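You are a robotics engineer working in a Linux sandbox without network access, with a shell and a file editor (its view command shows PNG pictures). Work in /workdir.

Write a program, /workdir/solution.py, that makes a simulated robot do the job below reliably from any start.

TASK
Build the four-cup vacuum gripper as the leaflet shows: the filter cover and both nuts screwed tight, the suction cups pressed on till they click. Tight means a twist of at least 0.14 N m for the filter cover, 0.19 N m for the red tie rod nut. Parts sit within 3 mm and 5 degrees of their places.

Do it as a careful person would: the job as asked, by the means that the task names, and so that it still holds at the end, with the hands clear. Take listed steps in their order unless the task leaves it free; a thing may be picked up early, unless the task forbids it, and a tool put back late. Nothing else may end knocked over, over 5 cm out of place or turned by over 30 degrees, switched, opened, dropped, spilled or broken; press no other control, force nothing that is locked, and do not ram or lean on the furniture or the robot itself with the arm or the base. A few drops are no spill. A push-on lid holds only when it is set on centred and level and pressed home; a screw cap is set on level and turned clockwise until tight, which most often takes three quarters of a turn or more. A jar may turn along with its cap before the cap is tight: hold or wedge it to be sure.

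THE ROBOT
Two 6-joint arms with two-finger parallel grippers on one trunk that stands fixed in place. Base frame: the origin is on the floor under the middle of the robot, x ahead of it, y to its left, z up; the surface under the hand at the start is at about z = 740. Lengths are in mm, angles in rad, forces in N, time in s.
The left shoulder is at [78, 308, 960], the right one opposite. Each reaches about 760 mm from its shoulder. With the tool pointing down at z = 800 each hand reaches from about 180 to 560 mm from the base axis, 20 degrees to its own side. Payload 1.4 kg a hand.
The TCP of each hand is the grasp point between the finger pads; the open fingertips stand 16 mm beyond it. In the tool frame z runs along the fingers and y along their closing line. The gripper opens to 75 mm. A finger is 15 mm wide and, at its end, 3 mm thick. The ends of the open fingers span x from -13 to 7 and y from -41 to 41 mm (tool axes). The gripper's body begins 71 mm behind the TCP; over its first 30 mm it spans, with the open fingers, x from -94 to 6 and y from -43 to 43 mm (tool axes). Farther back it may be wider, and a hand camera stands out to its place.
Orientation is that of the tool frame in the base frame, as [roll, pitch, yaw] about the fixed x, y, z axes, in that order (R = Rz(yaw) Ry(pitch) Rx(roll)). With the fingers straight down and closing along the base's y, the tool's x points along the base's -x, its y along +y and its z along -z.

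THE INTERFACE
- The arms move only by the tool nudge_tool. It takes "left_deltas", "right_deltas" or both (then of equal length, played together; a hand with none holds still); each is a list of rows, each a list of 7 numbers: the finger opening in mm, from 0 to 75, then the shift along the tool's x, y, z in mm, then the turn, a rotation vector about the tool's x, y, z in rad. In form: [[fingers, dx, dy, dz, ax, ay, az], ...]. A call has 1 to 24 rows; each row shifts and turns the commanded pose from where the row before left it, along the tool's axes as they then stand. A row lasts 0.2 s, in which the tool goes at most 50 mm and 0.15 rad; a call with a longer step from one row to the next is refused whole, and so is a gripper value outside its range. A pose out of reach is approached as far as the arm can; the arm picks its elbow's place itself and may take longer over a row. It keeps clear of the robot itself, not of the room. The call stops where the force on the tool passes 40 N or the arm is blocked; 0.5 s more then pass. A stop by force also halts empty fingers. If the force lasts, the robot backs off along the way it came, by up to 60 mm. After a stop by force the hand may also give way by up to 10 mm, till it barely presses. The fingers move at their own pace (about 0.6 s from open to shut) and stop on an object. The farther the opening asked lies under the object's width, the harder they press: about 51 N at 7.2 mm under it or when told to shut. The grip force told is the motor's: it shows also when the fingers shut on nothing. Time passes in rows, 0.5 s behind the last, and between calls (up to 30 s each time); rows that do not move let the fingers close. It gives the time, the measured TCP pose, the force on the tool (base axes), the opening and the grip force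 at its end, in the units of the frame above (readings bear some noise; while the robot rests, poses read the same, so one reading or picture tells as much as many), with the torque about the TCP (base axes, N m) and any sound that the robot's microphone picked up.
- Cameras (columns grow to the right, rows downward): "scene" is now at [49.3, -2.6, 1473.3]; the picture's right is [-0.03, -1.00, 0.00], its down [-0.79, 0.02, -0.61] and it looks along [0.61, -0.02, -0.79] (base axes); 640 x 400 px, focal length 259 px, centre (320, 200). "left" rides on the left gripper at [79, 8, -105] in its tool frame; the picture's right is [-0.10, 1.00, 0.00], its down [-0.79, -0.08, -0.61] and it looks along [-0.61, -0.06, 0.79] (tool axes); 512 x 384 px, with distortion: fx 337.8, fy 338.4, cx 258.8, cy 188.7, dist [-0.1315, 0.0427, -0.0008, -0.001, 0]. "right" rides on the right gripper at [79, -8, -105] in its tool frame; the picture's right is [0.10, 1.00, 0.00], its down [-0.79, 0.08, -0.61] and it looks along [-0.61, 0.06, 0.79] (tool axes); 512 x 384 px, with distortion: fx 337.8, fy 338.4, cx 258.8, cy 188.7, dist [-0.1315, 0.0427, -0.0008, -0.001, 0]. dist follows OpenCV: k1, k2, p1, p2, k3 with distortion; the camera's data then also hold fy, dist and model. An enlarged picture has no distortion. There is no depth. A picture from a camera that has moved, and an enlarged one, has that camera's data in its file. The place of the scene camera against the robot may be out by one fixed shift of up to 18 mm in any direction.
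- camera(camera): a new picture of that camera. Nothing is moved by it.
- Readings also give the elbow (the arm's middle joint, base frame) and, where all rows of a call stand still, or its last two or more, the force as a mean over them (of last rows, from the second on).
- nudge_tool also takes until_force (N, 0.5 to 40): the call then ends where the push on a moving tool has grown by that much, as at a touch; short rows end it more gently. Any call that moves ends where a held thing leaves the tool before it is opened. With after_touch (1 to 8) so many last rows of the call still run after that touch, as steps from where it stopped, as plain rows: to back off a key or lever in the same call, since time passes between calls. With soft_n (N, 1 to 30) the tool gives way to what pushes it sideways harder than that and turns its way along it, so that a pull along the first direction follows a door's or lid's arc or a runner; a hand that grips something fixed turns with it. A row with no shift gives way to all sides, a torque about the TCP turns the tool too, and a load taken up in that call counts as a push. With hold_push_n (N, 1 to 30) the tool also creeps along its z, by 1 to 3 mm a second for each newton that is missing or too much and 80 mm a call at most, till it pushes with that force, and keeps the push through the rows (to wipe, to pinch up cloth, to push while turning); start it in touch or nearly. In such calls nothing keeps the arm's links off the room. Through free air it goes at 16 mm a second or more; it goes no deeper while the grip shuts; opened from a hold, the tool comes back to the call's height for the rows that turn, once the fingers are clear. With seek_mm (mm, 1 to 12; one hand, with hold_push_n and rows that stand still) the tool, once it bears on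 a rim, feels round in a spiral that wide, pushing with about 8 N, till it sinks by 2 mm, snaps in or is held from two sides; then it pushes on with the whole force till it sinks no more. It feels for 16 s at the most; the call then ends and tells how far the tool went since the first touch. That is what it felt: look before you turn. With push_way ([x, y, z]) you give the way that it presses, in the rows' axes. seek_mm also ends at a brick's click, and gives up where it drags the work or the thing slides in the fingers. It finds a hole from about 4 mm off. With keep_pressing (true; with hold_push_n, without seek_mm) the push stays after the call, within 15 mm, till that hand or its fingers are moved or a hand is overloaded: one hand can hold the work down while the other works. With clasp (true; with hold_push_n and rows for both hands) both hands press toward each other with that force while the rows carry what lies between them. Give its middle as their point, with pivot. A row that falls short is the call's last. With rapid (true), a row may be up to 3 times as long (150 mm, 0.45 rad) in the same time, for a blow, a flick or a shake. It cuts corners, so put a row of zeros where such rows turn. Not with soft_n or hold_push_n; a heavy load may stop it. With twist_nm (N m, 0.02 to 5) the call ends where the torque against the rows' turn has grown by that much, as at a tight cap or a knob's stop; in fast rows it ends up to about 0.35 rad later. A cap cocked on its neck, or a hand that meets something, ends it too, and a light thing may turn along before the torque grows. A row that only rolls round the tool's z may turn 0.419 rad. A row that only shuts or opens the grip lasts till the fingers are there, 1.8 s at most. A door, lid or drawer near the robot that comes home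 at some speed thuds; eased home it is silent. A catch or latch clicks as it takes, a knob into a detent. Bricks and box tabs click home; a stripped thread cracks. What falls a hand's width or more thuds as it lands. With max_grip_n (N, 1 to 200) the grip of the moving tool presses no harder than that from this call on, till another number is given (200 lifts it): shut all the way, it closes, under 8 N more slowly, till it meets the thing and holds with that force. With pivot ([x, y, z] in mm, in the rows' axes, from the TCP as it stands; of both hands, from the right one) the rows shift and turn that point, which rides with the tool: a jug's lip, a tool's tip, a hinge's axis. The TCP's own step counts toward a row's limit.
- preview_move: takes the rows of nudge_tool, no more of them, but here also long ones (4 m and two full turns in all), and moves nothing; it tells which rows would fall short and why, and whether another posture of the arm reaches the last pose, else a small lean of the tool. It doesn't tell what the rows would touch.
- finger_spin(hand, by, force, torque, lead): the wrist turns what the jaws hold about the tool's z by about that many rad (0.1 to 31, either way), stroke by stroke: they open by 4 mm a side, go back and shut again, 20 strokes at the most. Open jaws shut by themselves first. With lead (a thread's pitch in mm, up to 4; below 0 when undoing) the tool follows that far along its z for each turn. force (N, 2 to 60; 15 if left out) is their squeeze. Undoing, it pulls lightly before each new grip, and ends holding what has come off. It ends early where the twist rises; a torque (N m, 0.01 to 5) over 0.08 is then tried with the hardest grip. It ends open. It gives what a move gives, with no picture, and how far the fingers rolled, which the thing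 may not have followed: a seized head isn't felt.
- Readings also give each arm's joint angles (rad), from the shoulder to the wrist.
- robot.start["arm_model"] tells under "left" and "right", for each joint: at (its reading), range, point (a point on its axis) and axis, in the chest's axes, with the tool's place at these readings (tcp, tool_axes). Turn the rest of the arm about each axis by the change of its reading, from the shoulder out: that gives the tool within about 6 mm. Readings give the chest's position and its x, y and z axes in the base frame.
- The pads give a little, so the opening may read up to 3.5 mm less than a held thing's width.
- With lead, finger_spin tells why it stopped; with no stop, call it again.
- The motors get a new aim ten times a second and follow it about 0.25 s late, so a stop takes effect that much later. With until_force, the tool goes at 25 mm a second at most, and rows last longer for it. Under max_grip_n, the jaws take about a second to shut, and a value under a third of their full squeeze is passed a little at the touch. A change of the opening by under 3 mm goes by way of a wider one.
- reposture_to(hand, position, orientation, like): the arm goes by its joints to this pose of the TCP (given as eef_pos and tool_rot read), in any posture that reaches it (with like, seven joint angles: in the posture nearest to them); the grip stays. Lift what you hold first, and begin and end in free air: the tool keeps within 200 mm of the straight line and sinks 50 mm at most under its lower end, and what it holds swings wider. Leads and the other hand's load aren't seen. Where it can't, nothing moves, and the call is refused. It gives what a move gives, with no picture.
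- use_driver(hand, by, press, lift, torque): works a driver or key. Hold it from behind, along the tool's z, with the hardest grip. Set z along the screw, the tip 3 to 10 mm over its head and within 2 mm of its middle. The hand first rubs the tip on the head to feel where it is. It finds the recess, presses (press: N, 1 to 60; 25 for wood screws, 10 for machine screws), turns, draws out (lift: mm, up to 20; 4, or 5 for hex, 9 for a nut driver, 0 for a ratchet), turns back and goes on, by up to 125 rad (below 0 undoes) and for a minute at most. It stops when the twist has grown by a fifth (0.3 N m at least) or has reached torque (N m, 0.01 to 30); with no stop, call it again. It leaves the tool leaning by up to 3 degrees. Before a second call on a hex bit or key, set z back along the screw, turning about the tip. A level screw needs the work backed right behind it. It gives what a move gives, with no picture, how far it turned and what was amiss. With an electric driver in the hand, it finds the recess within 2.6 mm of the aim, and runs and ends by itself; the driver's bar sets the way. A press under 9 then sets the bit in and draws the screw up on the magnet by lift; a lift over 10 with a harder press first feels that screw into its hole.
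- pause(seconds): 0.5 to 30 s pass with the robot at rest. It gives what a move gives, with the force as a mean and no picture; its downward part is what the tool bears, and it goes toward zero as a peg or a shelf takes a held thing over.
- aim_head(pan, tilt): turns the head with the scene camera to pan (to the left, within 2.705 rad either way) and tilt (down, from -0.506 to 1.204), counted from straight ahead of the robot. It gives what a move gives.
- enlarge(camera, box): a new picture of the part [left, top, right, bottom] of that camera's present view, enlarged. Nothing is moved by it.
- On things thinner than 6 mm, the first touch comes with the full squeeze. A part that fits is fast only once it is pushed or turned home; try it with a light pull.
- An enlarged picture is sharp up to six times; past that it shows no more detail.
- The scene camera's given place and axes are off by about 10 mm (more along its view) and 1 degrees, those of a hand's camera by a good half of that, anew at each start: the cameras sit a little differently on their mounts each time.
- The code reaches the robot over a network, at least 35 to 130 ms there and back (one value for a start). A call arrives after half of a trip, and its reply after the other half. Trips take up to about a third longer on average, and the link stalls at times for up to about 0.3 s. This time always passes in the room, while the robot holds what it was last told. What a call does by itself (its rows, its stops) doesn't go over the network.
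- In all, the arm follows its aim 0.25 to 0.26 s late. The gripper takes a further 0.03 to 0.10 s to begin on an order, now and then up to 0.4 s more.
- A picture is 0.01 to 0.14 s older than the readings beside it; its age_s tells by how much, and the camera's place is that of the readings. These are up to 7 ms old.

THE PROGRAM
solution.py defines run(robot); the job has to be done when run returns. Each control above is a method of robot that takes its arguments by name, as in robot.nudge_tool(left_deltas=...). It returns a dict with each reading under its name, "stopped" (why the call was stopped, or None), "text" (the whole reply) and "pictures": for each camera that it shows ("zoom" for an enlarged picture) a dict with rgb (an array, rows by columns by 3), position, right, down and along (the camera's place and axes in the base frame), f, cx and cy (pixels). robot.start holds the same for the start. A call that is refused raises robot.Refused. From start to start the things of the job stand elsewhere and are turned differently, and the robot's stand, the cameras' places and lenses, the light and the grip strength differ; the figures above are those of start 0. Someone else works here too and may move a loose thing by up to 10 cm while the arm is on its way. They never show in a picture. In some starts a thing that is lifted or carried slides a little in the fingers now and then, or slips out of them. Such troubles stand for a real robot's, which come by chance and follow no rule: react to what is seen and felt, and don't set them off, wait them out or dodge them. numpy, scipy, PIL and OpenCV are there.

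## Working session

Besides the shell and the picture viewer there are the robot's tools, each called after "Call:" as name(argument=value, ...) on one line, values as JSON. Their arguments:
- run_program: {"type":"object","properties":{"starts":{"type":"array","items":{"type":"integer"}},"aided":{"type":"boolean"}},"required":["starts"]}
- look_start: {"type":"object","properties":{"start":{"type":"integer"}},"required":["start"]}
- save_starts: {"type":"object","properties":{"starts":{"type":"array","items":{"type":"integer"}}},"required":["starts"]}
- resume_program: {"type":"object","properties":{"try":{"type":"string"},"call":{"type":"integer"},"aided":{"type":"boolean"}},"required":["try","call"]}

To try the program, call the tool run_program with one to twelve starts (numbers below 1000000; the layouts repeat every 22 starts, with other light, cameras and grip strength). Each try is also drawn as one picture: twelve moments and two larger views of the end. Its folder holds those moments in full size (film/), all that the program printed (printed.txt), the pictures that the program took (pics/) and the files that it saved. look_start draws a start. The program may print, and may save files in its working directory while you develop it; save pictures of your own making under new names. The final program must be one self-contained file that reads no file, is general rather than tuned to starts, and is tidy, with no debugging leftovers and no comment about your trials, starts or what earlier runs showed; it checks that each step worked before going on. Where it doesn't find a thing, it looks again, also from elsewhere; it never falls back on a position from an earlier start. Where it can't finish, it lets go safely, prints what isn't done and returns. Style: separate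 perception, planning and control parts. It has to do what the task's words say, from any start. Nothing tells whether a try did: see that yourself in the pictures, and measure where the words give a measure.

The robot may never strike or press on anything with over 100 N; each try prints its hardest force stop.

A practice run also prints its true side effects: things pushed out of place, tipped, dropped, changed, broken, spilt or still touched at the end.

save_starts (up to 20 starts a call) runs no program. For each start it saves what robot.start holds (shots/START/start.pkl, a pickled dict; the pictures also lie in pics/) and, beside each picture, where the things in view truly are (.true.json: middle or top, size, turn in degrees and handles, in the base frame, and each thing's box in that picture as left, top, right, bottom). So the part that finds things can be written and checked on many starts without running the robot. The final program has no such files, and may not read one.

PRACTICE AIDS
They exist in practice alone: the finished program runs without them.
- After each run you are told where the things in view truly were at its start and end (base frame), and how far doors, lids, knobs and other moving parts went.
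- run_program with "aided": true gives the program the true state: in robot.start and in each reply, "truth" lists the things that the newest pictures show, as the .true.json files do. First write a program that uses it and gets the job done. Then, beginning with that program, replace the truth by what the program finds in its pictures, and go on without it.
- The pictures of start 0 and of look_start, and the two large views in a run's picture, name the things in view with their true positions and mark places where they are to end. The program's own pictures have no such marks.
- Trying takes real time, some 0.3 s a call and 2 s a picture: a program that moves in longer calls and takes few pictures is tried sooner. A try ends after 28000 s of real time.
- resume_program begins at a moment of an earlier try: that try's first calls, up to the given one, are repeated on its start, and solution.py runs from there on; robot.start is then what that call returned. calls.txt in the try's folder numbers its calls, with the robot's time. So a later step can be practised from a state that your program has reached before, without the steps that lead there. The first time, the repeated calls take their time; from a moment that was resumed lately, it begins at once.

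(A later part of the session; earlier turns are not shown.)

Call:
resume_program(try="040_start220", call=1306, aided=true)

```text
start 220: the program ran to its end; ended at 2385 s after 4 calls; force stops 0; side effects: vg cup0 is still touched; vg cup1 is still touched; picture: runs/041_start220/film.png
truly, at the start (base frame, mm): gripper flange middle [449.0, -29.0, 796.0], turned -165.0 degrees; filter element middle [622.0, 58.0, 753.0], turned -39.0 degrees; spacer tube middle [571.0, 125.0, 762.0], turned 28.0 degrees; spacer tube middle [487.0, 123.0, 762.0], turned -123.0 degrees; carrier bar middle [525.0, 474.0, 763.0], turned -43.0 degrees; keeper bar middle [475.0, 332.0, 752.0], turned 176.0 degrees; cup plunger middle [433.0, -136.0, 770.0], turned -142.0 degrees; coil spring middle [389.0, 81.0, 750.0], turned -13.0 degrees; cup plunger middle [278.0, -405.0, 770.0], turned -85.0 degrees; coil spring middle [304.0, -65.0, 750.0], turned 106.0 degrees; cup plunger middle [297.0, -280.0, 770.0], turned 113.0 degrees; coil spring middle [338.0, -439.0, 758.0], turned 68.0 degrees; cup plunger middle [477.0, -484.0, 770.0], turned 157.0 degrees; filter cover middle [292.0, 153.0, 752.0], turned -176.0 degrees; red tie rod nut middle [290.0, -200.0, 755.0], turned -68.0 degrees; red tie rod nut middle [355.0, -272.0, 763.0], turned 15.0 degrees
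truly, at the end (base frame, mm): gripper flange middle [201.0, -6.0, 781.0], turned -90.0 degrees; filter element middle [208.0, -6.0, 760.0], turned -71.0 degrees; spacer tube middle [208.0, 75.0, 761.0], turned 110.0 degrees; spacer tube middle [210.0, -86.0, 762.0], turned -143.0 degrees; carrier bar middle [194.0, -6.0, 798.0], turned 91.0 degrees; keeper bar middle [186.0, -6.0, 818.0], turned -89.0 degrees; cup plunger middle [191.0, -126.0, 807.0], turned 122.0 degrees; coil spring middle [193.0, -47.0, 800.0], turned 60.0 degrees; cup plunger middle [188.0, 114.0, 806.0], turned 60.0 degrees; filter cover middle [207.0, -6.0, 767.0], turned 95.0 degrees; red tie rod nut middle [178.0, 74.0, 836.0], turned -152.0 degrees; red tie rod nut middle [179.0, -86.0, 837.0], turned -147.0 degrees; suction cup middle [178.0, 34.0, 840.0], turned 1.0 degrees; suction cup middle [179.0, -46.0, 840.0], turned 8.0 degrees; suction cup middle [617.0, 134.0, 752.0], turned -155.0 degrees; parts board middle [502.0, 300.0, 751.0], turned -99.0 degrees
time_s: 2382.7
left_eef_pos: [305.4, 451.4, 1151.2]
left_tool_rot: [-3.133, 0.569, -2.588]
left_wrist_force: [-0.2, -0.1, -0.7]
left_ft_torque: [-0.04, 0.0, 0.01]
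left_grip_width: 36.6
left_finger_force: 0.0
left_joint angles: [-0.559, -0.089, 0.0, 1.241, 1.421, 1.56, -0.003]
left_elbow: [56.9, 298.1, 1223.1]
right_eef_pos: [356.1, 146.2, 895.2]
right_tool_rot: [3.086, 0.466, -2.477]
right_wrist_force: [-2.0, -3.4, -0.8]
right_ft_torque: [0.0, -0.01, -0.07]
right_grip_width: 15.0
right_finger_force: 0.1
right_joint angles: [0.99, 0.826, 0.0, 1.025, 0.831, 1.662, 0.29]
right_elbow: [178.1, -121.1, 1139.1]
right joints allow a turn about the tool's z of: [1.745, -2.443]
chest position: [-0.0, -0.2, 959.9]
chest axes: [[1.0, 0.0, 0.0001], [0.0, 1.0, 0.0], [-0.0001, 0.0, 1.0]]
head pan, tilt: [0.002, 1.0]
heard: thud, thud
stopped in row 2 (right hand): the held thing left the tool; the commanded pose is now the measured one
[('gripper flange', [201.0, -6.0, 782.0], 22), ('suction cup', [178.0, 34.0, 840.0], 20), ('suction cup', [179.0, -46.0, 840.0], 21)]
[('gripper flange', [201.0, -6.0, 782.0], 22), ('suction cup', [178.0, 34.0, 840.0], 20), ('suction cup', [179.0, -46.0, 840.0], 20), ('suction cup', [601.0, 133.0, 752.0], 72)]
time_s: 2384.5
left_eef_pos: [305.3, 451.5, 1151.1]
left_tool_rot: [-3.133, 0.569, -2.588]
left_wrist_force: [-0.2, 0.3, 0.4]
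left_mean force: [-0.15, -0.1, 0.08]
left_ft_torque: [0.01, 0.0, 0.0]
left_grip_width: 36.6
left_finger_force: 0.1
left_joint angles: [-0.559, -0.089, 0.0, 1.243, 1.421, 1.56, -0.003]
left_elbow: [56.9, 298.1, 1223.1]
right_eef_pos: [355.4, 146.6, 893.5]
right_tool_rot: [3.086, 0.467, -2.475]
right_wrist_force: [0.2, 0.8, 0.4]
right_mean force: [0.64, 1.0, 0.13]
right_ft_torque: [-0.02, 0.02, 0.01]
right_grip_width: 0.0
right_finger_force: 9.9
right_joint angles: [0.991
[('gripper flange', [201.0, -6.0, 781.0], 22), ('suction cup', [178.0, 34.0, 840.0], 20), ('suction cup', [179.0, -46.0, 840.0], 20), ('suction cup', [617.0, 134.0, 752.0], 70)]
```

```bash
cd /workdir && cp tmp/final_040.py solution.py
```

```text
(no output)
```

```bash
cd /workdir && pkill -f 'seq 170'; cmp solution.py runs/040_start237/solution.py && python3 -m py_compile solution.py && echo "solution.py is the file of the last batch"
```

```text
solution.py is the file of the last batch
```

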